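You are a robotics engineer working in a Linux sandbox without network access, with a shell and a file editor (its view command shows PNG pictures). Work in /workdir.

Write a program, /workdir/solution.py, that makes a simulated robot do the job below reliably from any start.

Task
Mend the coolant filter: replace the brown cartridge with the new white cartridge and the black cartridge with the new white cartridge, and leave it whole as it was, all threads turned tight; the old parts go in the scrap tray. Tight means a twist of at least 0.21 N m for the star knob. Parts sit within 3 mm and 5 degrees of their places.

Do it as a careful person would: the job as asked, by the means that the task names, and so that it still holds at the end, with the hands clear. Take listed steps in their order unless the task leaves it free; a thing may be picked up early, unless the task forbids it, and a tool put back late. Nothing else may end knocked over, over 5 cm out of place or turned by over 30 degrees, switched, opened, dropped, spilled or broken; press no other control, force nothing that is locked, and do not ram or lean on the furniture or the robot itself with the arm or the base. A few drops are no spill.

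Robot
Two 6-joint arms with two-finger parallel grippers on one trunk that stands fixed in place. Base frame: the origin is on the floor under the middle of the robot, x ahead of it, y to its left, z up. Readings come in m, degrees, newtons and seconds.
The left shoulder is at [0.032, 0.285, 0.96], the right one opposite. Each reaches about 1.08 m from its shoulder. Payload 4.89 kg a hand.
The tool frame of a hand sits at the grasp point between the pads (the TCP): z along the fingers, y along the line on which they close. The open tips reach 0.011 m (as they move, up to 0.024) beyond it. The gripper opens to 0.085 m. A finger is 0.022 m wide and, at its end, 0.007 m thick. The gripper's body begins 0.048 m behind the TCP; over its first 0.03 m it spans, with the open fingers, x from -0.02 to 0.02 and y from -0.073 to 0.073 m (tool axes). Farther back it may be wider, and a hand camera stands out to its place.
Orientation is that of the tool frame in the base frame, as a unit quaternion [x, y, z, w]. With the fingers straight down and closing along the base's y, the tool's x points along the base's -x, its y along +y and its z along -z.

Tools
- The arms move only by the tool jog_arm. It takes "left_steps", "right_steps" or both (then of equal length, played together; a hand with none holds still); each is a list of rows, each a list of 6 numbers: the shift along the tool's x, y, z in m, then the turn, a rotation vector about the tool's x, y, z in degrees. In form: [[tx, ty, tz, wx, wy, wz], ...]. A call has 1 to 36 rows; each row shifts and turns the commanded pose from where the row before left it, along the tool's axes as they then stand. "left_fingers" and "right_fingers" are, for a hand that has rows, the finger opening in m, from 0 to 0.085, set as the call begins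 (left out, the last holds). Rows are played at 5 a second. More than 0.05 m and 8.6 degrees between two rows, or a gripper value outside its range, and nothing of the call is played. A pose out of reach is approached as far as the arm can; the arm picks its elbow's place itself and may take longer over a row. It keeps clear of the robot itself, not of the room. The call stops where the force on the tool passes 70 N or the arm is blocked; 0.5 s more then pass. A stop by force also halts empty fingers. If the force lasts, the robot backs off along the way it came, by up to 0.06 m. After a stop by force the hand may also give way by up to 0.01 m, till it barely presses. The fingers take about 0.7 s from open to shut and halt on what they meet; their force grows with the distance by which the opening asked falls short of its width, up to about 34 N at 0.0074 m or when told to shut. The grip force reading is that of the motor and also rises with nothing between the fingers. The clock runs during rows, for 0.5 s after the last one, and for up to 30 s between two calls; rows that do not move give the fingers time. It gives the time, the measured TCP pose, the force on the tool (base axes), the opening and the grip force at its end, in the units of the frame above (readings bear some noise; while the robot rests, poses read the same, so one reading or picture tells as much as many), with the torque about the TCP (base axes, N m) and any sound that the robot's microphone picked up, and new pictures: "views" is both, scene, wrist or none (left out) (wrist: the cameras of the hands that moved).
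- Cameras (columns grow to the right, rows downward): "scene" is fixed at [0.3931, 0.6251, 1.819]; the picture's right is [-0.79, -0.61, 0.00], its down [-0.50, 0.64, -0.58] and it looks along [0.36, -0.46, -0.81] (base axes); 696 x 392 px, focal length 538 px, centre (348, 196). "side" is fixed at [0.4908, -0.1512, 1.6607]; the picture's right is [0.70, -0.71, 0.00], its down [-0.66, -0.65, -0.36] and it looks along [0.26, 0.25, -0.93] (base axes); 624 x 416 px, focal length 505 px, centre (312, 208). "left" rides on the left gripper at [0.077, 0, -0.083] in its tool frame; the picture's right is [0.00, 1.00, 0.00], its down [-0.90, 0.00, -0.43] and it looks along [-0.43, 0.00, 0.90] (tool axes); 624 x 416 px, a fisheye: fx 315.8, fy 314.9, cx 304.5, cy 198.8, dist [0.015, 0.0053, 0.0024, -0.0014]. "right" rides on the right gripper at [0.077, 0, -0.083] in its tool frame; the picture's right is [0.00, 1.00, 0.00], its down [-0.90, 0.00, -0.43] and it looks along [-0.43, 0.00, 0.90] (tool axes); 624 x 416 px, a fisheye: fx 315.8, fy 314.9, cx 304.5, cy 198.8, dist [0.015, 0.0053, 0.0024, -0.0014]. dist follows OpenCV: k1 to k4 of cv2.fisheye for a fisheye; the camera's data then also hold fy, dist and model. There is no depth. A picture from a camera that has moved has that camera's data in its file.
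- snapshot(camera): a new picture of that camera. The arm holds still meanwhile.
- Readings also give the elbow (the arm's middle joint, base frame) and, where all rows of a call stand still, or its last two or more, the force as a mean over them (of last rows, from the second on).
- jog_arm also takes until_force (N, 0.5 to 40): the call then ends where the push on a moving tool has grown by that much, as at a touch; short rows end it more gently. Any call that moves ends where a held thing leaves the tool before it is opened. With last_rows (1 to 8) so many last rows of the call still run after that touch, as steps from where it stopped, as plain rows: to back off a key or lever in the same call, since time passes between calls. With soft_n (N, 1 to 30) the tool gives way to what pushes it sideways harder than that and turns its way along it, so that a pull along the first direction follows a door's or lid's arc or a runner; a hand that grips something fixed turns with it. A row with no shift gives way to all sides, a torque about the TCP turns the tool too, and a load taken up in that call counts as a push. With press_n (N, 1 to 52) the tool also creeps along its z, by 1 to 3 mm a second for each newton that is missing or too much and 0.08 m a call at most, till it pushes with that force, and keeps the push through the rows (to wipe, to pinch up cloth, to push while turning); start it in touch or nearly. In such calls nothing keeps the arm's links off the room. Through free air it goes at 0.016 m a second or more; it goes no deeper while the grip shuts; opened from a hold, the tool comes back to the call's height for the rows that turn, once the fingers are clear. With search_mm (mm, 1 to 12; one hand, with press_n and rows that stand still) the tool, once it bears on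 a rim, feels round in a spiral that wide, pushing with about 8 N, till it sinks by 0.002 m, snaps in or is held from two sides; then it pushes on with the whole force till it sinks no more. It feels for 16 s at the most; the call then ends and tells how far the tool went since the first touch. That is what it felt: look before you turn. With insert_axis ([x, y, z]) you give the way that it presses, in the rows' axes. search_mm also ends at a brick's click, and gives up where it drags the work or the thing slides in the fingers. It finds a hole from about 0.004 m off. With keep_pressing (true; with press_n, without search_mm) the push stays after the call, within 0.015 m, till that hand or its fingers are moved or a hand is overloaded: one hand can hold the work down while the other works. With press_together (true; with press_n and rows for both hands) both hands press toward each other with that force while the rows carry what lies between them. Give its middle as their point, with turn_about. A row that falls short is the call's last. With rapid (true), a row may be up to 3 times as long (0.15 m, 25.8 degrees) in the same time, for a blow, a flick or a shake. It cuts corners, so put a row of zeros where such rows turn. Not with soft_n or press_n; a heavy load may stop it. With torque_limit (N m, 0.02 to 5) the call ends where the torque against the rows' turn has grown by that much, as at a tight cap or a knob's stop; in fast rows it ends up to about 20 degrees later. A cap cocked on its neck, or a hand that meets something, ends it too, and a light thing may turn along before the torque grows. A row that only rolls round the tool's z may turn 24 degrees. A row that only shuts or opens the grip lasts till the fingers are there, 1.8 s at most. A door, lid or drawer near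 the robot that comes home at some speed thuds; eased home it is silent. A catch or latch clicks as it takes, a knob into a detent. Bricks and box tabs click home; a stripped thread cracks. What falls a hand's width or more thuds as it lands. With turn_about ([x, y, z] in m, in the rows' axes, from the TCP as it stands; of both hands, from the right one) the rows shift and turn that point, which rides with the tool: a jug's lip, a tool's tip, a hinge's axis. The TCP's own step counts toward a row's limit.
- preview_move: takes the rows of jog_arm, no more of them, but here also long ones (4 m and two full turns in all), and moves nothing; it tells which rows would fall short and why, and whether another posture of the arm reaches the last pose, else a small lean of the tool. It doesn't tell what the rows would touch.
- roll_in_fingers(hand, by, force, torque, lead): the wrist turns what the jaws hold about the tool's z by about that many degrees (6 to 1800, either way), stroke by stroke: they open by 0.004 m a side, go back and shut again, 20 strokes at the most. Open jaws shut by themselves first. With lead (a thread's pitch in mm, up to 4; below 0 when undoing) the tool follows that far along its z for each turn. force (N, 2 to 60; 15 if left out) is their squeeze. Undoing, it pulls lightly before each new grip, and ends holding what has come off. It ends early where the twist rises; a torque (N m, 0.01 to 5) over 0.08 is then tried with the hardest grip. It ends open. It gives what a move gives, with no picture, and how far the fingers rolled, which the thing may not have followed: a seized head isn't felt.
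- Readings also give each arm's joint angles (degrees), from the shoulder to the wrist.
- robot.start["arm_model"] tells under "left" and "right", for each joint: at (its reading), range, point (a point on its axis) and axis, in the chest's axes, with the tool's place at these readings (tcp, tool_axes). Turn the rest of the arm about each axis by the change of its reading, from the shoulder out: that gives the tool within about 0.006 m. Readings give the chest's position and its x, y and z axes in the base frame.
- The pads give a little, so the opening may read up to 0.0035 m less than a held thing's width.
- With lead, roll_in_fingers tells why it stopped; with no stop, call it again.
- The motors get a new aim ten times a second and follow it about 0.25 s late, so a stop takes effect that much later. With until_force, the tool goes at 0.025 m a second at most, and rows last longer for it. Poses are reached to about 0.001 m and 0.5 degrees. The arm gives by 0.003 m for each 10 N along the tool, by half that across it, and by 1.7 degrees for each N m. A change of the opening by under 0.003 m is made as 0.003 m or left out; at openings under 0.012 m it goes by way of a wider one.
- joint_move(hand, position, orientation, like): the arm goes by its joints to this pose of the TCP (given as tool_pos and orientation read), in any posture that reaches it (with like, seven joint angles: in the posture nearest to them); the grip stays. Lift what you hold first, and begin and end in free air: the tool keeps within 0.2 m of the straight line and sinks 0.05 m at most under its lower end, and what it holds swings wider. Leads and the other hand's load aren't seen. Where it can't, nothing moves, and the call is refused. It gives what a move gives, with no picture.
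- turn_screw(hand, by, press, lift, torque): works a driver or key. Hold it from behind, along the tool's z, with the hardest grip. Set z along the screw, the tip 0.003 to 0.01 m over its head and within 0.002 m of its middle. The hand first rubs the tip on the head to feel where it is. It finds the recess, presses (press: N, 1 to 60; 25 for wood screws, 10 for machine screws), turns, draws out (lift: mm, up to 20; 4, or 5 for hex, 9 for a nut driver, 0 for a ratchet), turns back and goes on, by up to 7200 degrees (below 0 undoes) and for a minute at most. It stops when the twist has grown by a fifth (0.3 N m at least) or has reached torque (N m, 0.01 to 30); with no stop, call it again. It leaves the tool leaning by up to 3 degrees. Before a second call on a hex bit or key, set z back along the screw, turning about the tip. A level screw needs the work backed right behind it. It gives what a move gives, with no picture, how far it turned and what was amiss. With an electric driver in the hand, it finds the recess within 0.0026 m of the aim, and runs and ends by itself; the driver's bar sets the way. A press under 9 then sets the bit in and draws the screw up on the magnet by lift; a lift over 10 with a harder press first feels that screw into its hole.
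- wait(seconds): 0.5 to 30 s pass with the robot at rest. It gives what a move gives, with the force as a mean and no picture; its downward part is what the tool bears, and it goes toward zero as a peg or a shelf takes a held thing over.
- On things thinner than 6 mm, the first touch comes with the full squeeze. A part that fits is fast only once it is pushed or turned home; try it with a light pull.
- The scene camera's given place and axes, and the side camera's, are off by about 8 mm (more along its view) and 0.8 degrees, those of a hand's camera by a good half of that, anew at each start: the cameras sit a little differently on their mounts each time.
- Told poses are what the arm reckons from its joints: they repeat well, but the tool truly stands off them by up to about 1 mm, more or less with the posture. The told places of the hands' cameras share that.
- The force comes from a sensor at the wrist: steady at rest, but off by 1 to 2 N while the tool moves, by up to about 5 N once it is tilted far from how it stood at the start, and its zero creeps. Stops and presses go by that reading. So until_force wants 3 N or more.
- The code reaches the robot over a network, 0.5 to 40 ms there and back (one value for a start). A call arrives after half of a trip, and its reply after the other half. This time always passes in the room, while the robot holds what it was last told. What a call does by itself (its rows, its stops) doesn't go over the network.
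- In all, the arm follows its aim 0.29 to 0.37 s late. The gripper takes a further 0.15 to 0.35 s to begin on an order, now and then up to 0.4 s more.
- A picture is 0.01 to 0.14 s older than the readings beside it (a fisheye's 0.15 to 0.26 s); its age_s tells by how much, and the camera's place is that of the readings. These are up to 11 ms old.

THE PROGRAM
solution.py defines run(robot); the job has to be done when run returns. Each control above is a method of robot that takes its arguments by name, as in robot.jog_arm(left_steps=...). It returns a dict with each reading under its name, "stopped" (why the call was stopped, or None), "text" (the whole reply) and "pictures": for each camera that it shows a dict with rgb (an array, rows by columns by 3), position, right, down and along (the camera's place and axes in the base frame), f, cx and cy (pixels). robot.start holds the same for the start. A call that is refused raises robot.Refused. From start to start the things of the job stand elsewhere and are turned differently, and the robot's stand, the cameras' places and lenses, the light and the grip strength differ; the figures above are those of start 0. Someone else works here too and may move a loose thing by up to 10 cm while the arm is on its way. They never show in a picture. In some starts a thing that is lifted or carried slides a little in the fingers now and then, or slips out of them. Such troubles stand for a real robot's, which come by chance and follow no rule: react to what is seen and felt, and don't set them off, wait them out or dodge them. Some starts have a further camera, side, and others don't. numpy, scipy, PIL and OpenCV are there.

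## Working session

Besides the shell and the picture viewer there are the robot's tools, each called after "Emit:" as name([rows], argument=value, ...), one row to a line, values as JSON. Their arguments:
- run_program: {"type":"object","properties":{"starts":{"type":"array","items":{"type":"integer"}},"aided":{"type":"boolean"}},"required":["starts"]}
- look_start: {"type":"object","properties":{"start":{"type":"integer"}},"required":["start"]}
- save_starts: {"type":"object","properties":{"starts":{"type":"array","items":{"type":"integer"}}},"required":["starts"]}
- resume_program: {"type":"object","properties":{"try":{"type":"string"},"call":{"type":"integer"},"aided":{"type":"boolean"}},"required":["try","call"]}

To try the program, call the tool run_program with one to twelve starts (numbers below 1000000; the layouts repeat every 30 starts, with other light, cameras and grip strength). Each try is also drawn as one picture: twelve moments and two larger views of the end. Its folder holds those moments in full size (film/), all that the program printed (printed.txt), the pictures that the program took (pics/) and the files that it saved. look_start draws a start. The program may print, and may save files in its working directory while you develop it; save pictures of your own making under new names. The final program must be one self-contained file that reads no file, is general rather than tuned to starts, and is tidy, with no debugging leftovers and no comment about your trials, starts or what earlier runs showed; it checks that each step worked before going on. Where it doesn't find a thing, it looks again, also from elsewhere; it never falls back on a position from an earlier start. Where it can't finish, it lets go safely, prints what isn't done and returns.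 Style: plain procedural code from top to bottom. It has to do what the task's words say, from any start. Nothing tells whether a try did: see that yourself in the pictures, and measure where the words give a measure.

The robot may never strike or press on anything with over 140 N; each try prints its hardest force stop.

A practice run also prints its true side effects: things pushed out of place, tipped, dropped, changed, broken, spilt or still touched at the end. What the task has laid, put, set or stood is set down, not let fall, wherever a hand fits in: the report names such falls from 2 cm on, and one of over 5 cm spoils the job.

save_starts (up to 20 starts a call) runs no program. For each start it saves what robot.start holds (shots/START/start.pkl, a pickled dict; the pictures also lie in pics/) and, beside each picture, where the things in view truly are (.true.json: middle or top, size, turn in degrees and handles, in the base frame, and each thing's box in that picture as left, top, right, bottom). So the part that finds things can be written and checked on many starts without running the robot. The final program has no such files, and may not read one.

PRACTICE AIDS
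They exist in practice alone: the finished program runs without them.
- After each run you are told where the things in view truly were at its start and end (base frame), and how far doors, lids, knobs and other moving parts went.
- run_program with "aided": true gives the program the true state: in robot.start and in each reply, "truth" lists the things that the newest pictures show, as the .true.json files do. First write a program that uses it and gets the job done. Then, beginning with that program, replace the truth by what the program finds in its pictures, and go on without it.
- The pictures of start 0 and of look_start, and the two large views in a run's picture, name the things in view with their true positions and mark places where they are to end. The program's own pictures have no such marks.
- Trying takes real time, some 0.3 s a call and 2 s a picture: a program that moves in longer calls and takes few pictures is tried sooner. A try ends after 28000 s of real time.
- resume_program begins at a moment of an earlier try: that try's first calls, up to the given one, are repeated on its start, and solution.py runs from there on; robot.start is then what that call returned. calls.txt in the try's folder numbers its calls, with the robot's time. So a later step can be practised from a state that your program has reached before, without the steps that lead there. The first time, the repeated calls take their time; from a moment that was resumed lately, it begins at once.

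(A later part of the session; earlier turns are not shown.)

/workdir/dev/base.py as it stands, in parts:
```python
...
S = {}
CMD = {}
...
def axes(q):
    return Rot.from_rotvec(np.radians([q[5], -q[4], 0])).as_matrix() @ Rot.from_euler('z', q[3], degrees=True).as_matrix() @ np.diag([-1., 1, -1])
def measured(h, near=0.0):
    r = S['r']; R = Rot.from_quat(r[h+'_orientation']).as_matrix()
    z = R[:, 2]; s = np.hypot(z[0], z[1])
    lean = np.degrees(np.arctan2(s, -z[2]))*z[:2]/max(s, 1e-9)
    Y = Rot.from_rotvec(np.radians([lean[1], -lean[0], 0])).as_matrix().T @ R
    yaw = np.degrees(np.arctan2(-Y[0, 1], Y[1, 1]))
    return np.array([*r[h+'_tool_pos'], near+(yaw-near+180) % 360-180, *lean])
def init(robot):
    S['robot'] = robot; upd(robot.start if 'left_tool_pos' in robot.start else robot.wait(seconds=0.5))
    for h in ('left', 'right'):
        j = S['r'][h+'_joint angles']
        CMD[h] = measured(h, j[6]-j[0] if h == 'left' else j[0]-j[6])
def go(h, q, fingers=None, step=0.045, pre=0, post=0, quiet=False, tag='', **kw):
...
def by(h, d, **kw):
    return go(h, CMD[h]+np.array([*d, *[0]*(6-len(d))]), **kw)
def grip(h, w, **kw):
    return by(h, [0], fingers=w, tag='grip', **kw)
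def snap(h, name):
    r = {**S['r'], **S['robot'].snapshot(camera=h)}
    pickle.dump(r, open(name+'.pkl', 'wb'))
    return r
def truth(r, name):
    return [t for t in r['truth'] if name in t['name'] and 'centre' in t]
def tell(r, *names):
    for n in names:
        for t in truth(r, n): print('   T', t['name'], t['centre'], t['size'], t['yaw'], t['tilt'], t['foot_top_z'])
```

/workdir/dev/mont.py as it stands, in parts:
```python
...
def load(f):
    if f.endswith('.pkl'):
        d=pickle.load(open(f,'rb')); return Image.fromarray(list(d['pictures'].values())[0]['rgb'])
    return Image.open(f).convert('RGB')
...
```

Emit:
run_program(starts=[0,2,5,11,28], aided=true)

```text
start 0: the program ran to its end; ended at 115 s after 109 calls; force stops 0; side effects: none; picture: runs/010_start0/film.png
truly, at the start (base frame, m): filter housing middle [0.799, 0.016, 0.793], turned -64.0 degrees; white cartridge middle [0.743, 0.261, 0.788], turned -122.0 degrees; white cartridge middle [0.808, 0.221, 0.788], turned -122.0 degrees; filter lid middle [0.799, 0.016, 0.835], turned -64.0 degrees; star knob middle [0.767, 0.081, 0.848], turned -64.0 degrees; star knob middle [0.831, -0.049, 0.848], turned -64.0 degrees; scrap tray top [0.758, -0.207, 0.746], turned -89.0 degrees; scrap tray middle [0.758, -0.207, 0.759], turned -89.0 degrees; cartridge stand middle [0.776, 0.241, 0.749], turned -122.0 degrees
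truly, at the end (base frame, m): filter housing middle [0.799, 0.016, 0.793], turned -64.0 degrees; white cartridge middle [0.643, 0.312, 0.781], turned -117.0 degrees; white cartridge middle [0.808, 0.221, 0.788], turned -122.0 degrees; filter lid middle [0.799, 0.016, 0.835], turned -64.0 degrees; star knob middle [0.767, 0.081, 0.848], turned -64.0 degrees; star knob middle [0.831, -0.049, 0.848], turned -64.0 degrees; scrap tray top [0.758, -0.207, 0.746], turned -89.0 degrees; cartridge stand middle [0.776, 0.241, 0.749], turned -122.0 degrees; yellow hose plug middle [0.656, 0.51, 0.747], turned 170.0 degrees; blue hose plug middle [0.628, 0.51, 0.747], turned 170.0 degrees; blue hose plug middle [0.684, 0.51, 0.747], turned 170.0 degrees; yellow hose plug middle [0.712, 0.51, 0.747], turned 170.0 degrees; blue hose plug middle [0.74, 0.51, 0.747], turned 170.0 degrees; yellow hose plug middle [0.768, 0.51, 0.747], turned 170.0 degrees; blue hose plug middle [0.796, 0.51, 0.747], turned 170.0 degrees; yellow hose plug middle [0.824, 0.51, 0.747], turned 170.0 degrees
0  . . [[ 2. -1.  1.] t0 y-122.0] .
27.9  l at [0.6423 0.3005 0.8984] 0.1 e [0. 0. 0.] [0. 0. 0.] F [0.2, -0.4, 0.0] Tz 0.01 w 0.0111 stopped in row 4 (left hand): the held thing left the tool; the commanded pose is now the measured one heard: thud
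1  . . [[   1.   64. -109.] t0 y-117.0] OUT after 4.0s
2  . . . .
3  . . . .
4  . . . .
5  . . . .
6  . . . .

start 2: the program ran to its end; ended at 118 s after 105 calls; force stops 0; side effects: none; picture: runs/010_start2/film.png
truly, at the start (base frame, m): filter housing middle [0.855, 0.031, 0.793], turned -70.0 degrees; white cartridge middle [0.792, 0.25, 0.788], turned -103.0 degrees; white cartridge middle [0.866, 0.232, 0.788], turned -103.0 degrees; filter lid middle [0.855, 0.031, 0.835], turned -70.0 degrees; star knob middle [0.83, 0.099, 0.848], turned -70.0 degrees; star knob middle [0.879, -0.036, 0.848], turned -70.0 degrees; scrap tray top [0.796, -0.208, 0.746], turned -99.0 degrees; scrap tray middle [0.796, -0.208, 0.759], turned -99.0 degrees; cartridge stand middle [0.829, 0.241, 0.749], turned -103.0 degrees; blue hose plug middle [0.678, 0.51, 0.747], turned 170.0 degrees; yellow hose plug middle [0.706, 0.51, 0.747], turned 170.0 degrees; blue hose plug middle [0.734, 0.51, 0.747], turned 170.0 degrees; yellow hose plug middle [0.762, 0.51, 0.747], turned 170.0 degrees; blue hose plug middle [0.79, 0.51, 0.747], turned 170.0 degrees; yellow hose plug middle [0.818, 0.51, 0.747], turned 170.0 degrees; blue hose plug middle [0.846, 0.51, 0.747], turned 170.0 degrees
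truly, at the end (base frame, m): filter housing middle [0.855, 0.031, 0.793], turned -70.0 degrees; white cartridge middle [0.692, 0.302, 0.781], turned -101.0 degrees; white cartridge middle [0.866, 0.232, 0.788], turned -103.0 degrees; filter lid middle [0.855, 0.031, 0.835], turned -70.0 degrees; star knob middle [0.83, 0.099, 0.848], turned -70.0 degrees; star knob middle [0.879, -0.036, 0.848], turned -70.0 degrees; scrap tray top [0.796, -0.208, 0.746], turned -99.0 degrees; cartridge stand middle [0.829, 0.241, 0.749], turned -103.0 degrees; yellow hose plug middle [0.706, 0.51, 0.747], turned 170.0 degrees; blue hose plug middle [0.678, 0.51, 0.747], turned 170.0 degrees; blue hose plug middle [0.734, 0.51, 0.747], turned 170.0 degrees; yellow hose plug middle [0.762, 0.51, 0.747], turned 170.0 degrees; blue hose plug middle [0.79, 0.51, 0.747], turned 170.0 degrees; yellow hose plug middle [0.818, 0.51, 0.747], turned 170.0 degrees; scrap tray middle [0.796, -0.208, 0.759], turned -99.0 degrees; blue hose plug middle [0.846, 0.51, 0.747], turned 170.0 degrees
0  [[   1.    0. -102.] t0 y-103.0] OUT after 1.5s
1  . . . .
2  . . . .
3  . . . .
4  . . . .
5  . . . .
6  . . . .

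start 5: the program ran to its end; ended at 115 s after 109 calls; force stops 0; side effects: none; picture: runs/010_start5/film.png
truly, at the start (base frame, m): filter housing middle [0.891, 0.084, 0.793], turned -100.0 degrees; white cartridge middle [0.864, 0.333, 0.788], turned -117.0 degrees; white cartridge middle [0.932, 0.299, 0.788], turned -117.0 degrees; filter lid middle [0.891, 0.084, 0.835], turned -100.0 degrees; star knob middle [0.903, 0.155, 0.848], turned -100.0 degrees; star knob middle [0.878, 0.013, 0.848], turned -100.0 degrees; scrap tray top [0.909, -0.151, 0.746], turned -84.0 degrees
truly, at the end (base frame, m): filter housing middle [0.891, 0.084, 0.793], turned -100.0 degrees; white cartridge middle [0.764, 0.384, 0.781], turned -115.0 degrees; white cartridge middle [0.932, 0.299, 0.788], turned -117.0 degrees; filter lid middle [0.891, 0.084, 0.835], turned -100.0 degrees; star knob middle [0.903, 0.155, 0.848], turned -100.0 degrees; star knob middle [0.878, 0.013, 0.848], turned -100.0 degrees; scrap tray top [0.909, -0.151, 0.746], turned -84.0 degrees; cartridge stand middle [0.898, 0.316, 0.749], turned -117.0 degrees; yellow hose plug middle [0.756, 0.56, 0.747], turned 170.0 degrees; blue hose plug middle [0.784, 0.56, 0.747], turned 170.0 degrees; blue hose plug middle [0.728, 0.56, 0.747], turned 170.0 degrees; yellow hose plug middle [0.812, 0.56, 0.747], turned 170.0 degrees; blue hose plug middle [0.84, 0.56, 0.747], turned 170.0 degrees; yellow hose plug middle [0.868, 0.56, 0.747], turned 170.0 degrees; blue hose plug middle [0.896, 0.56, 0.747], turned 170.0 degrees; yellow hose plug middle [0.924, 0.56, 0.747], turned 170.0 degrees
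0  . . . .
1  . . . .
2  . . . .
3  . . . .
78.8  l at [0.7632 0.3038 0.8993] 0.0 e [0. 0. 0.] [0. 0. 0.] F [-0.2, -0.4, 0.2] Tz 0.01 w 0.0292 stopped in row 6 (left hand): the held thing left the tool; the commanded pose is now the measured one heard: thud
4  . . [[  -1.   30. -110.] t0 y-115.0] OUT after 4.5s
5  . . . .
6  . . . .

start 11: the program ran to its end; ended at 120 s after 112 calls; force stops 0; side effects: none; picture: runs/010_start11/film.png
truly, at the start (base frame, m): filter housing middle [0.83, 0.078, 0.793], turned -117.0 degrees; white cartridge middle [0.805, 0.332, 0.788], turned -80.0 degrees; white cartridge middle [0.88, 0.346, 0.788], turned -80.0 degrees; filter lid middle [0.83, 0.078, 0.835], turned -117.0 degrees; star knob middle [0.863, 0.142, 0.848], turned -117.0 degrees; star knob middle [0.798, 0.013, 0.848], turned -117.0 degrees; scrap tray top [0.703, -0.143, 0.746], turned -97.0 degrees; scrap tray middle [0.703, -0.143, 0.759], turned -97.0 degrees
truly, at the end (base frame, m): filter housing middle [0.83, 0.078, 0.793], turned -117.0 degrees; white cartridge middle [0.705, 0.382, 0.781], turned -80.0 degrees; white cartridge middle [0.88, 0.346, 0.788], turned -80.0 degrees; filter lid middle [0.83, 0.078, 0.835], turned -117.0 degrees; star knob middle [0.863, 0.142, 0.848], turned -117.0 degrees; star knob middle [0.798, 0.013, 0.848], turned -117.0 degrees; scrap tray top [0.703, -0.143, 0.746], turned -97.0 degrees; cartridge stand middle [0.843, 0.339, 0.749], turned -80.0 degrees; yellow hose plug middle [0.712, 0.56, 0.747], turned 170.0 degrees; blue hose plug middle [0.684, 0.56, 0.747], turned 170.0 degrees; blue hose plug middle [0.74, 0.56, 0.747], turned 170.0 degrees; yellow hose plug middle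 [0.656, 0.56, 0.747], turned 170.0 degrees; yellow hose plug middle [0.768, 0.56, 0.747], turned 170.0 degrees; blue hose plug middle [0.628, 0.56, 0.747], turned 170.0 degrees; blue hose plug middle [0.796, 0.56, 0.747], turned 170.0 degrees; yellow hose plug middle [0.824, 0.56, 0.747], turned 170.0 degrees
0  . . . .
1  . . . .
2  . . . .
3  . . . .
4  . . . .
5  . . . .
6  . . . .

start 28: the program ran to its end; ended at 119 s after 105 calls; force stops 0; side effects: none; picture: runs/010_start28/film.png
truly, at the start (base frame, m): filter housing middle [0.797, 0.011, 0.793], turned -65.0 degrees; white cartridge middle [0.887, 0.279, 0.788], turned -100.0 degrees; white cartridge middle [0.962, 0.267, 0.788], turned -100.0 degrees; filter lid middle [0.797, 0.011, 0.835], turned -65.0 degrees; star knob middle [0.767, 0.076, 0.848], turned -65.0 degrees; star knob middle [0.827, -0.054, 0.848], turned -65.0 degrees; scrap tray top [0.851, -0.21, 0.746], turned -79.0 degrees; scrap tray middle [0.851, -0.21, 0.759], turned -79.0 degrees
truly, at the end (base frame, m): filter housing middle [0.797, 0.011, 0.793], turned -65.0 degrees; white cartridge middle [0.787, 0.333, 0.781], turned -99.0 degrees; white cartridge middle [0.962, 0.267, 0.788], turned -100.0 degrees; filter lid middle [0.797, 0.011, 0.835], turned -65.0 degrees; star knob middle [0.767, 0.076, 0.848], turned -65.0 degrees; star knob middle [0.827, -0.054, 0.848], turned -65.0 degrees; scrap tray top [0.851, -0.21, 0.746], turned -79.0 degrees; cartridge stand middle [0.924, 0.273, 0.749], turned -100.0 degrees; blue hose plug middle [0.784, 0.51, 0.747], turned 170.0 degrees; yellow hose plug middle [0.812, 0.51, 0.747], turned 170.0 degrees; yellow hose plug middle [0.756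, 0.51, 0.747], turned 170.0 degrees; blue hose plug middle [0.84, 0.51, 0.747], turned 170.0 degrees; blue hose plug middle [0.728, 0.51, 0.747], turned 170.0 degrees; yellow hose plug middle [0.868, 0.51, 0.747], turned 170.0 degrees; blue hose plug middle [0.896, 0.51, 0.747], turned 170.0 degrees; yellow hose plug middle [0.924, 0.51, 0.747], turned 170.0 degrees
0  . . . .
1  . . . .
2  . . . .
3  . . . .
4  . . . .
5  . . . .
116.0  l at [0.7862 0.3321 0.8992] -0.1 e [0. 0. 0.] [0. 0. 0.] F [0.2, 0.4, -0.8] Tz -0.03 w 0.0301 stopped in row 5 (left hand): the held thing left the tool; the commanded pose is now the measured one heard: thud
6  [[   1.    1. -110.] t0 y-99.0] OUT after 2.0s
```

```bash
cd /workdir; tail -2 runs/007_start0/calls.txt; cat > dev/e8.py <<'E'
def run(robot):
    init(robot)
    c = np.array([0.799, 0.016]); yaw = 26.0
    h = 'right'
    for k in range(3):
        go(h, [0.65, 0.0, 0.90, 0], fingers=0.075, quiet=True)
        L = truth(snap(h, 'l'), 'lid')[0]; print(L)
        if L['centre'][2] > 0.8: break
        go(h, [*L['centre'][:2], 0.90, L['yaw']], quiet=True); go(h, [*L['centre'][:2], 0.7605]); grip(h, 0.0)
        if go(h, [*L['centre'][:2], 0.88], step=0.03)['stopped']: continue
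        if go(h, [*c, 0.88, -64], step=0.03)['stopped']: continue
        for off in ([0.003, 0], [0, 0.002], [0.0015, 0]):
            go(h, [*(c+off), 0.872], quiet=True)
            r = go(h, [*(c+off), 0.838], step=0.003, until_force=8, tag=f'lid {off}')
            tell(snap(h, 'l2'), 'lid')
        grip(h, 0.075); go(h, [*c, 0.92]); tell(snap(h, 'l3'), 'lid')
        break
    go(h, [0.62, -0.33, 1.0, 0], quiet=True)
    h = 'left'; k = np.array([0.767, 0.081])
    go(h, [0.66, 0.15, 0.85, 0], fingers=0.044, quiet=True); go(h, [0.66, 0.15, 0.782]); grip(h, 0.0)
    go(h, [0.66, 0.15, 0.90], step=0.03); go(h, [*k, 0.90, 0], step=0.03); go(h, [*k, 0.90, 120])
    for off in ([0.004, 0], [0.003, 0], [0, 0.002], [0.0012, 0]):
        go(h, [*(k+off), 0.895], quiet=True)
        r = go(h, [*(k+off), 0.875], step=0.002, until_force=5, tag=f'knob {off}')
        tell(snap(h, 'k'), 'knob')
    by(h, [0, 0, -0.0015], post=2)
    for i in range(9):
        r = by(h, [0, 0, -0.00125*300/360, -300], fingers=0.0, pre=4, torque_limit=0.12, tag='turn')
        print(truth(snap(h, 'k'), 'knob')[0]['foot_top_z'])
        if r['stopped']: break
        by(h, [0, 0, 0, 300], fingers=0.042, pre=3, quiet=True)
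    for i in range(14):
        r = by(h, [0, 0, 0, -3], post=2, tag='tight')
        if abs(r[h+'_ft_torque'][2]) > 0.6: break
    grip(h, 0.044); by(h, [0, 0, 0.05]); tell(snap(h, 'k'), 'knob', 'lid', 'housing')
E
cat dev/base.py dev/e8.py > solution.py
```

```text
163 297.2 s snapshot
164 299.7 s jog_arm
```

Emit:
resume_program(try="007_start0", call=164, aided=true)

```text
start 0: the program ran to its end; ended at 439 s after 79 calls; force stops 0; side effects: none; picture: runs/011_start0/film.png
truly, at the start (base frame, m): filter housing middle [0.799, 0.016, 0.793], turned -64.0 degrees; white cartridge middle [0.743, 0.261, 0.788], turned -122.0 degrees; white cartridge middle [0.808, 0.221, 0.788], turned -122.0 degrees; filter lid middle [0.799, 0.016, 0.835], turned -64.0 degrees; star knob middle [0.767, 0.081, 0.848], turned -64.0 degrees; star knob middle [0.831, -0.049, 0.848], turned -64.0 degrees; scrap tray top [0.758, -0.207, 0.746], turned -89.0 degrees; scrap tray middle [0.758, -0.207, 0.759], turned -89.0 degrees; cartridge stand middle [0.776, 0.241, 0.749], turned -122.0 degrees
truly, at the end (base frame, m): filter housing middle [0.799, 0.016, 0.793], turned -64.0 degrees; white cartridge middle [0.743, 0.261, 0.788], turned -122.0 degrees; white cartridge middle [0.883, 0.027, 0.766], turned -21.0 degrees; filter lid middle [0.799, 0.016, 0.835], turned -63.0 degrees; star knob middle [0.767, 0.081, 0.848], turned -157.0 degrees; star knob middle [0.62, -0.12, 0.755], turned 0.0 degrees; scrap tray top [0.758, -0.207, 0.746], turned -89.0 degrees; cartridge stand middle [0.776, 0.241, 0.749], turned -122.0 degrees; coolant filter leaflet middle [1.018, 0.099, 0.873], turned -88.0 degrees; scrap tray middle [0.758, -0.207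, 0.759], turned -89.0 degrees
z 0.02 w 0.0276 
[0.836, 0.867]
397.3 turn l at [0.7679 0.0811 0.8835] -179.8 e [-0.3  0.1 -0.6] [ 0.2 -0.2 -0.2] F [-1.3, -2.3, 2.9] Tz 0.07 w 0.0276 
[0.835, 0.866]
405.9 turn l at [0.7679 0.0811 0.8816] -180.1 e [-0.3  0.1 -1.5] [-0.1 -0.3 -0.1] F [-1.7, -1.5, 3.3] Tz 0.04 w 0.0276 
[0.834, 0.865]
415.4 turn l at [0.7678 0.081  0.8804] -180.0 e [-0.4  0.  -1.7] [ 0.  -0.3  0. ] F [-2.1, -2.3, 2.6] Tz 0.02 w 0.0276 
[0.833, 0.864]
422.8 turn l at [0.7674 0.0807 0.8802] 53.0 e [0. 0. 0.] [0. 0. 0.] F [1.2, -0.9, 0.3] Tz -0.09 w 0.0276 stopped in row 9 (left hand): the torque grew by the amount asked; the commanded pose is now the measured one
[0.832, 0.863]
424.1 tight l at [0.7674 0.0807 0.8802] 50.7 e [0. 0. 0.] [0.7 0.  0. ] F [0.05, -0.79, 0.32] Tz 0.14 w 0.0276 
425.3 tight l at [0.7674 0.0807 0.8802] 47.8 e [0. 0. 0.] [0.8 0.  0. ] F [0.2, -0.44, 0.12] Tz 0.16 w 0.0276 
426.5 tight l at [0.7674 0.0807 0.8802] 45.0 e [0. 0. 0.] [1.1 0.  0. ] F [0.51, -0.47, 0.4] Tz 0.21 w 0.0276 
427.8 tight l at [0.7673 0.0807 0.8802] 41.8 e [-0.1  0.   0. ] [0.9 0.  0. ] F [0.21, -0.63, 0.57] Tz 0.31 w 0.0276 
429.0 tight l at [0.7673 0.0807 0.8802] 39.2 e [-0.1  0.   0. ] [ 1.2  0.2 -0.1] F [0.38, -0.81, 0.54] Tz 0.31 w 0.0276 
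430.2 tight l at [0.7673 0.0807 0.8802] 36.0 e [-0.1  0.   0. ] [1. 0. 0.] F [-0.03, -0.42, 0.8] Tz 0.34 w 0.0276 
431.4 tight l at [0.7673 0.0807 0.8802] 33.2 e [-0.1  0.   0. ] [1.3 0.2 0.1] F [0.05, -0.29, 0.38] Tz 0.34 w 0.0276 
432.7 tight l at [0.7673 0.0807 0.8802] 30.3 e [-0.1  0.   0. ] [1.3 0.2 0.1] F [0.2, -1.01, 0.72] Tz 0.29 w 0.0279 
433.9 tight l at [0.7672 0.0807 0.8801] 27.4 e [-0.2  0.  -0.1] [1.4 0.2 0.1] F [0.16, -0.77, 0.41] Tz 0.44 w 0.0279 
435.1 tight l at [0.7672 0.0807 0.8801] 24.7 e [-0.2  0.  -0.1] [1.7 0.2 0.1] F [0.02, -0.91, 0.38] Tz 0.39 w 0.0279 
436.4 tight l at [0.7672 0.0807 0.88  ] 21.6 e [-0.2  0.  -0.2] [1.6 0.2 0.1] F [-0.03, -0.69, 0.34] Tz 0.73 w 0.0279 
437.6 grip l at [0.7672 0.0808 0.88  ] 20.5 e [-0.2  0.1 -0.2] [0.5 0.2 0.1] F [0.32, -0.52, 0.11] Tz -0.01 w 0.0441 
438.6  l at [0.767  0.0811 0.9295] 20.5 e [-0.4  0.4 -0.7] [0.5 0.2 0.1] F [0.0, -0.3, 0.0] Tz -0.01 w 0.0441 
   T star knob [0.767, 0.081, 0.848] [0.032, 0.028, 0.031] -157.0 0 [0.832, 0.863]
   T star knob [0.62, -0.12, 0.755] [0.032, 0.028, 0.031] 0.0 0 [0.74, 0.771]
   T filter lid [0.799, 0.016, 0.835] [0.17, 0.058, 0.026] -63.0 0 [0.822, 0.848]
   T filter housing [0.799, 0.016, 0.793] [0.2, 0.11, 0.107] -64.0 0 [0.74, 0.846]
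```

```bash
cd /workdir; d=$(ls -d runs/* | tail -1); grep -v "^   T star knob \[0.62" $d/printed.txt | cut -c1-160 | head -40
```

```text
{'name': 'filter lid', 'centre': [0.637, 0.0, 0.753], 'size': [0.17, 0.058, 0.026], 'yaw': -90.0, 'tilt': 0, 'foot_top_z': [0.74, 0.766]}
308.8  r at [6.368e-01 5.000e-04 7.603e-01] -89.8 e [-0.2  0.5 -0.2] [0.2 0.  0. ] F [-1.1, -0.5, -0.4] Tz 0.01 w 0.0747 
310.9 grip r at [6.366e-01 4.000e-04 7.598e-01] -89.8 e [-0.4  0.4 -0.7] [0.2 0.2 0. ] F [-0.81, -0.66, -0.66] Tz 0.01 w 0.0579 
312.3  r at [6.365e-01 5.000e-04 8.795e-01] -89.8 e [-0.5  0.5 -0.5] [ 0.2  0.  -0.2] F [-1.0, -0.9, -2.6] Tz -0.01 w 0.0579 
314.1  r at [0.7985 0.0165 0.8797] -64.1 e [-0.5  0.5 -0.3] [-0.1 -0.2 -0. ] F [-0.4, -0.2, -2.7] Tz -0.01 w 0.0579 
316.5 lid [0.003, 0] r at [0.802  0.0161 0.8659] -64.2 e [0.  0.1 0. ] [-0.2 -0.2 -0.1] F [-0.9, -0.8, -2.2] Tz -0.01 w 0.0579 stopped in row 5 (right hand): th
   T filter lid [0.802, 0.016, 0.859] [0.17, 0.058, 0.026] -64.0 0 [0.846, 0.873]
319.0 lid [0, 0.002] r at [0.7994 0.0169 0.8644] -64.2 e [ 0.4 -1.1  0. ] [-0.2 -0.2 -0.1] F [-0.3, -3.2, -4.0] Tz 0.0 w 0.0579 stopped in row 6 (right hand): t
   T filter lid [0.8, 0.017, 0.858] [0.17, 0.058, 0.026] -64.0 2 [0.842, 0.874]
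322.2 lid [0.0015, 0] r at [0.7997 0.0159 0.8542] -64.0 e [-0.8 -0.1  0. ] [-0.  -0.4 -0. ] F [-3.6, -3.0, -1.3] Tz 0.03 w 0.0579 stopped in row 9 (right hand):
   T filter lid [0.8, 0.015, 0.848] [0.17, 0.058, 0.026] -64.0 8 [0.822, 0.873]
323.9 grip r at [0.7996 0.0158 0.8541] -64.0 e [-0.9 -0.2 -0.1] [-0.  -0.4  0.1] F [-0.68, -0.6, -0.83] Tz 0.02 w 0.0747 
324.9  r at [0.7988 0.0163 0.9188] -64.0 e [-0.2  0.3 -1.2] [-0.   0.1 -0.2] F [-0.6, -1.5, -0.7] Tz -0.01 w 0.0747 
   T filter lid [0.799, 0.016, 0.835] [0.17, 0.058, 0.026] -63.0 0 [0.822, 0.848]
331.2  l at [0.6605 0.151  0.7826] 0.2 e [0.5 1.  0.6] [ 0.2 -0.2  0.1] F [0.4, -0.1, 0.9] Tz 0.02 w 0.0441 
333.1 grip l at [0.6605 0.151  0.7826] 0.2 e [0.5 1.  0.6] [ 0.2 -0.2  0.1] F [0.15, 0.04, 0.7] Tz 0.02 w 0.0276 
334.5  l at [0.6604 0.1507 0.9003] 0.2 e [0.4 0.7 0.3] [ 0.2 -0.2  0.1] F [0.1, -0.8, -0.4] Tz 0.0 w 0.0276 
336.1  l at [0.7672 0.0816 0.8994] 0.2 e [ 0.2  0.6 -0.6] [ 0.2 -0.2  0.1] F [-0.1, -0.4, 0.0] Tz 0.01 w 0.0276 
338.0  l at [0.7674 0.0817 0.8996] 119.9 e [ 0.4  0.7 -0.4] [-0.1 -0.3  0.3] F [-0.1, 0.0, -0.1] Tz 0.01 w 0.0276 
340.2 knob [0.004, 0] l at [0.7718 0.0813 0.8931] 119.7 e [0.8 0.3 0. ] [-0.3 -0.3  0.3] F [0.2, -0.5, 0.8] Tz 0.01 w 0.0276 stopped in row 5 (left hand): the f
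   T star knob [0.772, 0.081, 0.862] [0.032, 0.028, 0.031] 180.0 0 [0.846, 0.878]
342.5 knob [0.003, 0] l at [0.7703 0.0816 0.8931] 119.7 e [0.3 0.6 0. ] [-0.3 -0.3  0.3] F [0.0, 0.0, 0.9] Tz -0.01 w 0.0276 stopped in row 4 (left hand): the f
   T star knob [0.77, 0.081, 0.862] [0.032, 0.028, 0.031] 180.0 0 [0.846, 0.878]
344.5 knob [0, 0.002] l at [0.7675 0.0834 0.8931] 119.7 e [0.5 0.4 0. ] [-0.3 -0.3  0.3] F [0.0, -0.2, 0.5] Tz 0.01 w 0.0276 stopped in row 3 (left hand): the f
   T star knob [0.767, 0.083, 0.862] [0.032, 0.028, 0.031] 180.0 0 [0.846, 0.878]
346.8 knob [0.0012, 0] l at [0.7679 0.0813 0.8919] 119.7 e [-0.3  0.3  0. ] [-0.3 -0.4  0.2] F [-1.0, -0.5, 0.0] Tz 0.03 w 0.0276 stopped in row 5 (left hand): 
   T star knob [0.768, 0.081, 0.861] [0.032, 0.028, 0.031] 180.0 0 [0.845, 0.876]
348.0  l at [0.7678 0.0812 0.8917] 119.7 e [-0.4  0.2  1.3] [-0.3 -0.4  0.2] F [-1.01, -0.39, 2.0] Tz 0.02 w 0.0276 
352.1 turn l at [0.7676 0.0811 0.8886] -180.1 e [-0.6  0.1 -0.8] [-0.1 -0.3  0.1] F [-3.6, -2.0, 0.0] Tz 0.02 w 0.0276 
[0.842, 0.873]
360.9 turn l at [0.7673 0.081  0.8884] -180.1 e [-0.9  0.   0.1] [-0.1 -0.2 -0.1] F [-3.0, -1.8, 2.5] Tz 0.03 w 0.0276 
[0.839, 0.87]
370.6 turn l at [0.7674 0.081  0.8871] -180.1 e [-0.8  0.  -0.2] [-0.1 -0.3 -0.1] F [-2.0, -1.6, 2.0] Tz 0.04 w 0.0276 
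[0.838, 0.869]
379.3 turn l at [0.7674 0.0809 0.8859] -180.0 e [-0.8 -0.1 -0.3] [ 0.  -0.3  0.1] F [-2.2, -1.9, 2.9] Tz 0.05 w 0.0276 
[0.837, 0.868]
388.2 turn l at [0.7679 0.0811 0.8849] -180.2 e [-0.3  0.1 -0.3] [-0.2 -0.3  0. ] F [-3.0, -1.8, 3.2] Tz 0.02 w 0.0276 
[0.836, 0.867]
397.3 turn l at [0.7679 0.0811 0.8835] -179.8 e [-0.3  0.1 -0.6] [ 0.2 -0.2 -0.2] F [-1.3, -2.3, 2.9] Tz 0.07 w 0.0276 
[0.835, 0.866]
```

```bash
cd /workdir; python3 - <<'E'
import pickle
from PIL import Image
def L(f): return Image.fromarray(list(pickle.load(open(f,'rb'))['pictures'].values())[0]['rgb'])
items=[('runs/004_start0/a4.pkl',(230,190,390,330)),('runs/004_start0/a2.pkl',(290,100,450,300)),('runs/004_start0/c1.pkl',None),('runs/007_start0/new1a.pkl',(230,150,400,330)),('runs/007_start0/new1d.pkl',(200,130,420,330)),('runs/007_start0/empty.pkl',(160,80,460,260)),('runs/007_start0/old1d.pkl',(160,100,460,330))]
W=Image.new('RGB',(1500,1000)); k=0
for f,c in items:
    if c is None: continue
    i=L(f).crop(c); s=500/max(i.size); i=i.resize((int(i.width*s),int(i.height*s)),Image.BICUBIC)
    i=i.point(lambda v:int(255*(v/255)**0.7))
    W.paste(i,((k%3)*500,(k//3)*500)); k+=1
W.save('v/a.png')
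E
```

```text
(no output)
```

View /workdir/v/a.png

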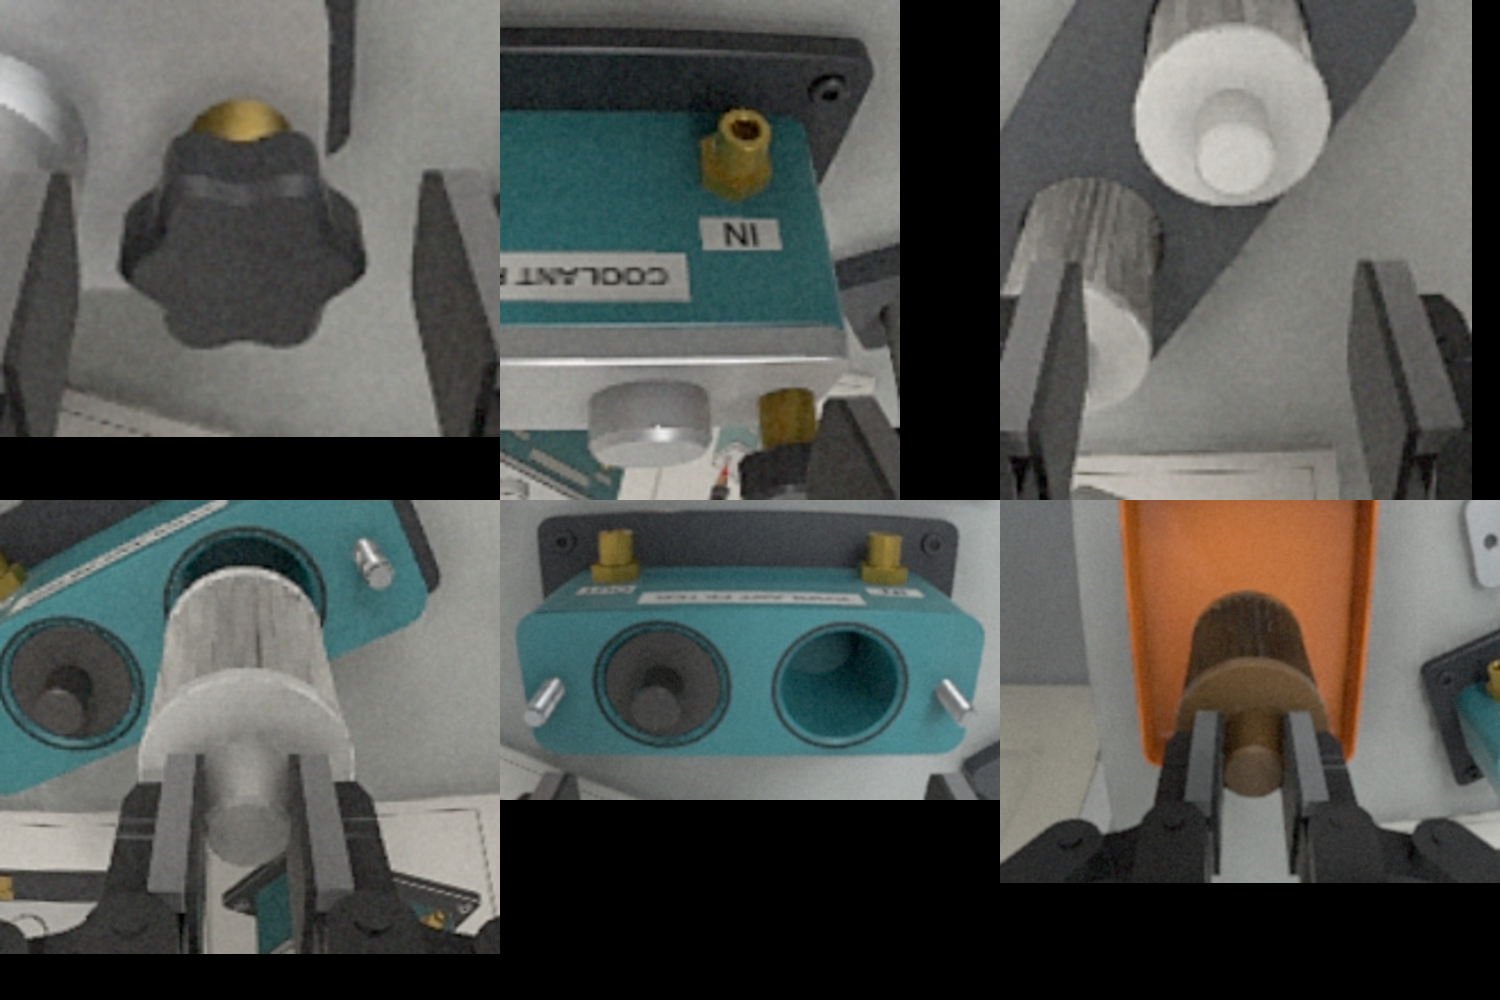

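```bash
cd /workdir; cat > dev/e9.py <<'E'
def stretch(h, q):
    s = 1 if h == 'left' else -1
    z = axes(q)[:, 2]; w = q[:3]-0.242*z-[0.06, 0.42*s, 0.96]
    az = np.arctan2(w[1], w[0])+s*np.arcsin(0.134/np.hypot(w[0], w[1]))
    n = np.array([-np.sin(az), np.cos(az), 0]); a = np.cross(z, n); w = w-0.1*a/np.linalg.norm(a)
    return np.linalg.norm(w-n*(w@n)), np.degrees(az)
def inreach(h, q):
    q = np.array(q, float); az = np.radians(stretch(h, q)[1])
    while stretch(h, q)[0] > 0.812: q[4:] += [np.cos(az), np.sin(az)]
    return q
def look(h, q, name):
    go(h, inreach(h, q), post=2, quiet=True); snap(h, name)
def run(robot):
    init(robot)
    H = truth(robot.start, 'housing')[0]; c = np.array(H['centre'][:2]); yaw = H['yaw']+90
    look('left', [0.68, 0.22, 1.05, 0, 0, 0], 'sl'); look('right', [0.68, -0.22, 1.05, 0, 0, 0], 'sr')
    ks = sorted([t['centre'] for t in truth(robot.start, 'knob')], key=lambda p: -p[1])
    for h, s in (('left', 1), ('right', -1)):
        go('right' if s > 0 else 'left', [0.55, -0.33*s, 1.05, 0, 0, 0], quiet=True)
        az = stretch(h, np.array([*c, 0.93, 0, 0, 0]))[1]
        for i, a in enumerate((0, -110, 110)):
            look(h, [*c, 0.93, az+a, 0, 0], f'c{h[0]}{i}')
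        k = ks[s < 0]
        look(h, [k[0], k[1], 0.92, az, 0, 0], f'k{h[0]}')
        q = inreach(h, [k[0], k[1], 0.90, az, 0, 0]); out = ''
        for i in range(4):
            CMD[h] = measured(h, az); go(h, q, quiet=True); out += str(((measured(h, az)-q)[:3]*1000).round(1))
        print(h, S['r'][h+'_joint angles'][3], q[4:].round(1), out)
        by(h, [0, 0, 0.03], quiet=True)
        if s > 0:
            w = truth(robot.start, 'white')[0]['centre']
            look(h, [w[0], w[1], 0.95, 0, 0, 0], 'w0'); look(h, [w[0], w[1], 0.89, 0, 0, 0], 'w1')
        else:
            look(h, [0.75, -0.2, 0.95, 0, 0, 0], 't0')
            for i, w in enumerate((0.06, 0.044, 0.028, 0.0)):
                go(h, [0.68, -0.1, 0.95, 0, 0, 0], fingers=w, post=5, quiet=True); snap(h, f'f{i}')
E
cat dev/base.py dev/e9.py > solution.py
```

```text
(no output)
```

Emit:
run_program(starts=[3,5,25,26,28], aided=true)

```text
start 3: the program ran to its end; ended at 53 s after 46 calls; force stops 0; side effects: none; picture: runs/012_start3/film.png
truly, at the start (base frame, m): filter housing middle [0.712, 0.049, 0.793], turned -34.0 degrees; white cartridge middle [0.799, 0.256, 0.788], turned -81.0 degrees; white cartridge middle [0.874, 0.268, 0.788], turned -81.0 degrees; filter lid middle [0.712, 0.049, 0.835], turned -34.0 degrees; star knob middle [0.652, 0.09, 0.848], turned -34.0 degrees; star knob middle [0.772, 0.009, 0.848], turned -34.0 degrees; scrap tray top [0.715, -0.148, 0.746], turned -84.0 degrees; scrap tray middle [0.715, -0.148, 0.759], turned -84.0 degrees; blue hose plug middle [0.628, 0.51, 0.747], turned 170.0 degrees; yellow hose plug middle [0.656, 0.51, 0.747], turned 170.0 degrees; blue hose plug middle [0.684, 0.51, 0.747], turned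 170.0 degrees; yellow hose plug middle [0.712, 0.51, 0.747], turned 170.0 degrees; cartridge stand middle [0.836, 0.262, 0.749], turned -81.0 degrees; blue hose plug middle [0.74, 0.51, 0.747], turned 170.0 degrees; yellow hose plug middle [0.768, 0.51, 0.747], turned 170.0 degrees
truly, at the end (base frame, m): filter housing middle [0.712, 0.049, 0.793], turned -34.0 degrees; white cartridge middle [0.799, 0.256, 0.788], turned -81.0 degrees; white cartridge middle [0.874, 0.268, 0.788], turned -81.0 degrees; filter lid middle [0.712, 0.049, 0.835], turned -34.0 degrees; star knob middle [0.652, 0.09, 0.848], turned -34.0 degrees; star knob middle [0.772, 0.009, 0.848], turned -34.0 degrees; scrap tray top [0.715, -0.148, 0.746], turned -84.0 degrees; scrap tray middle [0.715, -0.148, 0.759], turned -84.0 degrees; blue hose plug middle [0.628, 0.51, 0.747], turned 170.0 degrees; yellow hose plug middle [0.656, 0.51, 0.747], turned 170.0 degrees; blue hose plug middle [0.684, 0.51, 0.747], turned 170.0 degrees; yellow hose plug middle [0.712, 0.51, 0.747], turned 170.0 degrees; blue hose plug middle [0.74, 0.51, 0.747], turned 170.0 degrees; yellow hose plug middle [0.768, 0.51, 0.747], turned 170.0 degrees; cartridge stand middle [0.836, 0.262, 0.749], turned -81.0 degrees; blue hose plug middle [0.796, 0.51, 0.747], turned 170.0 degrees
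left 86.8 [0. 0.] [-0.1  0.   0.2][-0.1  0.1  0.2][-0.1  0.1  0.3][-0.1 -0.7 -0.8]
right 49.4 [0. 0.] [-0.1  0.1  0.6][-0.2  0.   0.5][ 0.7  0.4 -0.1][-0.3  0.2 -0.3]

start 5: the program ran to its end; ended at 55 s after 46 calls; force stops 0; side effects: none; picture: runs/012_start5/film.png
truly, at the start (base frame, m): filter housing middle [0.891, 0.084, 0.793], turned -100.0 degrees; white cartridge middle [0.864, 0.333, 0.788], turned -117.0 degrees; white cartridge middle [0.932, 0.299, 0.788], turned -117.0 degrees; filter lid middle [0.891, 0.084, 0.835], turned -100.0 degrees; star knob middle [0.903, 0.155, 0.848], turned -100.0 degrees; star knob middle [0.878, 0.013, 0.848], turned -100.0 degrees; scrap tray top [0.909, -0.151, 0.746], turned -84.0 degrees
truly, at the end (base frame, m): filter housing middle [0.891, 0.084, 0.793], turned -100.0 degrees; white cartridge middle [0.864, 0.333, 0.788], turned -117.0 degrees; white cartridge middle [0.932, 0.299, 0.788], turned -117.0 degrees; filter lid middle [0.891, 0.084, 0.835], turned -100.0 degrees; star knob middle [0.903, 0.155, 0.848], turned -100.0 degrees; star knob middle [0.878, 0.013, 0.848], turned -100.0 degrees; scrap tray top [0.909, -0.151, 0.746], turned -84.0 degrees; scrap tray middle [0.909, -0.151, 0.759], turned -84.0 degrees; blue hose plug middle [0.728, 0.56, 0.747], turned 170.0 degrees; yellow hose plug middle [0.756, 0.56, 0.747], turned 170.0 degrees; blue hose plug middle [0.784, 0.56, 0.747], turned 170.0 degrees
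left 27.2 [0. 0.] [-0.5 -0.2  0.4][-0.4  0.   0.1][-0.3 -0.2  0.3][ 0.9  0.8 -0.7]
right 17.0 [5.7 2. ] [-0.3 -0.1  0.1][ 0.4  0.8 -0.2][-0.3 -0.1  0.5][ 0.2 -0.5 -0.4]

start 25: the program ran to its end; ended at 54 s after 46 calls; force stops 0; side effects: none; picture: runs/012_start25/film.png
truly, at the start (base frame, m): filter housing middle [0.813, 0.02, 0.793], turned -37.0 degrees; white cartridge middle [0.788, 0.21, 0.788], turned -79.0 degrees; white cartridge middle [0.863, 0.224, 0.788], turned -79.0 degrees; filter lid middle [0.813, 0.02, 0.835], turned -37.0 degrees; star knob middle [0.756, 0.063, 0.848], turned -37.0 degrees; star knob middle [0.87, -0.024, 0.848], turned -37.0 degrees; scrap tray top [0.764, -0.226, 0.746], turned -56.0 degrees; blue hose plug middle [0.678, 0.46, 0.747], turned 170.0 degrees; yellow hose plug middle [0.706, 0.46, 0.747], turned 170.0 degrees; scrap tray middle [0.764, -0.226, 0.759], turned -56.0 degrees; blue hose plug middle [0.734, 0.46, 0.747], turned 170.0 degrees; cartridge stand middle [0.825, 0.217, 0.749], turned -79.0 degrees; yellow hose plug middle [0.762, 0.46, 0.747], turned 170.0 degrees; blue hose plug middle [0.79, 0.46, 0.747], turned 170.0 degrees; yellow hose plug middle [0.818, 0.46, 0.747], turned 170.0 degrees
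truly, at the end (base frame, m): filter housing middle [0.813, 0.02, 0.793], turned -37.0 degrees; white cartridge middle [0.788, 0.21, 0.788], turned -79.0 degrees; white cartridge middle [0.863, 0.224, 0.788], turned -79.0 degrees; filter lid middle [0.813, 0.02, 0.835], turned -37.0 degrees; star knob middle [0.756, 0.063, 0.848], turned -37.0 degrees; star knob middle [0.87, -0.024, 0.848], turned -37.0 degrees; scrap tray top [0.764, -0.226, 0.746], turned -56.0 degrees; scrap tray middle [0.764, -0.226, 0.759], turned -56.0 degrees; blue hose plug middle [0.678, 0.46, 0.747], turned 170.0 degrees; yellow hose plug middle [0.706, 0.46, 0.747], turned 170.0 degrees; blue hose plug middle [0.734, 0.46, 0.747], turned 170.0 degrees; yellow hose plug middle [0.762, 0.46, 0.747], turned 170.0 degrees; cartridge stand middle [0.825, 0.217, 0.749], turned -79.0 degrees; blue hose plug middle [0.79, 0.46, 0.747], turned 170.0 degrees; yellow hose plug middle [0.818, 0.46, 0.747], turned 170.0 degrees; blue hose plug middle [0.846, 0.46, 0.747], turned 170.0 degrees
left 63.4 [0. 0.] [-0.7  0.   0. ][ 0.3 -0.4 -0.4][0.  0.3 0. ][-0.1  0.2  0. ]
right 16.3 [1.  0.3] [-0.6 -0.4  0.3][ 0.   0.5 -0.1][ 0.1  0.6 -0.9][ 0.1 -0.8  1.3]

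start 26: the program ran to its end; ended at 55 s after 46 calls; force stops 0; side effects: none; picture: runs/012_start26/film.png
truly, at the start (base frame, m): filter housing middle [0.871, -0.077, 0.793], turned -51.0 degrees; white cartridge middle [0.833, 0.15, 0.788], turned -95.0 degrees; white cartridge middle [0.908, 0.143, 0.788], turned -95.0 degrees; filter lid middle [0.871, -0.077, 0.835], turned -51.0 degrees; star knob middle [0.826, -0.021, 0.848], turned -51.0 degrees; star knob middle [0.916, -0.134, 0.848], turned -51.0 degrees; scrap tray top [0.807, -0.279, 0.746], turned -96.0 degrees; scrap tray middle [0.807, -0.279, 0.759], turned -96.0 degrees; blue hose plug middle [0.678, 0.41, 0.747], turned 170.0 degrees; yellow hose plug middle [0.706, 0.41, 0.747], turned 170.0 degrees
truly, at the end (base frame, m): filter housing middle [0.871, -0.077, 0.793], turned -51.0 degrees; white cartridge middle [0.833, 0.15, 0.788], turned -95.0 degrees; white cartridge middle [0.908, 0.143, 0.788], turned -95.0 degrees; filter lid middle [0.871, -0.077, 0.835], turned -51.0 degrees; star knob middle [0.826, -0.021, 0.848], turned -51.0 degrees; star knob middle [0.916, -0.134, 0.848], turned -51.0 degrees; scrap tray top [0.807, -0.279, 0.746], turned -96.0 degrees; scrap tray middle [0.807, -0.279, 0.759], turned -96.0 degrees; blue hose plug middle [0.678, 0.41, 0.747], turned 170.0 degrees; yellow hose plug middle [0.706, 0.41, 0.747], turned 170.0 degrees; blue hose plug middle [0.734, 0.41, 0.747], turned 170.0 degrees; cartridge stand middle [0.871, 0.147, 0.749], turned -95.0 degrees; yellow hose plug middle [0.762, 0.41, 0.747], turned 170.0 degrees; blue hose plug middle [0.79, 0.41, 0.747], turned 170.0 degrees; yellow hose plug middle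 [0.818, 0.41, 0.747], turned 170.0 degrees; coolant filter leaflet middle [1.099, -0.113, 0.873], turned -92.0 degrees
left 26.0 [0. 0.] [-0.1  0.7 -0.1][ 0.5 -0.7 -0.3][-0.1  0.5 -0.4][ 0.3 -0.4  0.8]
right 15.8 [1.  0.2] [-0.8  0.4  0.5][ 0.4  0.  -0.4][ 0.4  0.  -0.4][-0.4  0.1  1. ]

start 28: the program ran to its end; ended at 55 s after 46 calls; force stops 0; side effects: none; picture: runs/012_start28/film.png
truly, at the start (base frame, m): filter housing middle [0.797, 0.011, 0.793], turned -65.0 degrees; white cartridge middle [0.887, 0.279, 0.788], turned -100.0 degrees; white cartridge middle [0.962, 0.267, 0.788], turned -100.0 degrees; filter lid middle [0.797, 0.011, 0.835], turned -65.0 degrees; star knob middle [0.767, 0.076, 0.848], turned -65.0 degrees; star knob middle [0.827, -0.054, 0.848], turned -65.0 degrees; scrap tray top [0.851, -0.21, 0.746], turned -79.0 degrees; scrap tray middle [0.851, -0.21, 0.759], turned -79.0 degrees
truly, at the end (base frame, m): filter housing middle [0.797, 0.011, 0.793], turned -65.0 degrees; white cartridge middle [0.887, 0.279, 0.788], turned -100.0 degrees; white cartridge middle [0.962, 0.267, 0.788], turned -100.0 degrees; filter lid middle [0.797, 0.011, 0.835], turned -65.0 degrees; star knob middle [0.767, 0.076, 0.848], turned -65.0 degrees; star knob middle [0.827, -0.054, 0.848], turned -65.0 degrees; scrap tray top [0.851, -0.21, 0.746], turned -79.0 degrees; scrap tray middle [0.851, -0.21, 0.759], turned -79.0 degrees; blue hose plug middle [0.728, 0.51, 0.747], turned 170.0 degrees; yellow hose plug middle [0.756, 0.51, 0.747], turned 170.0 degrees; blue hose plug middle [0.784, 0.51, 0.747], turned 170.0 degrees; yellow hose plug middle [0.812, 0.51, 0.747], turned 170.0 degrees
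left 62.4 [0. 0.] [-0.2 -0.1 -0.6][-0.3 -0.1 -0.5][ 0.5 -0.6  0.9][-0.4 -0.1 -0.5]
right 42.8 [0. 0.] [ 0.6 -0.3  0.2][-0.4  0.2 -0.4][-0.5  0.4  0.8][ 0.1 -0.2 -0.4]
```

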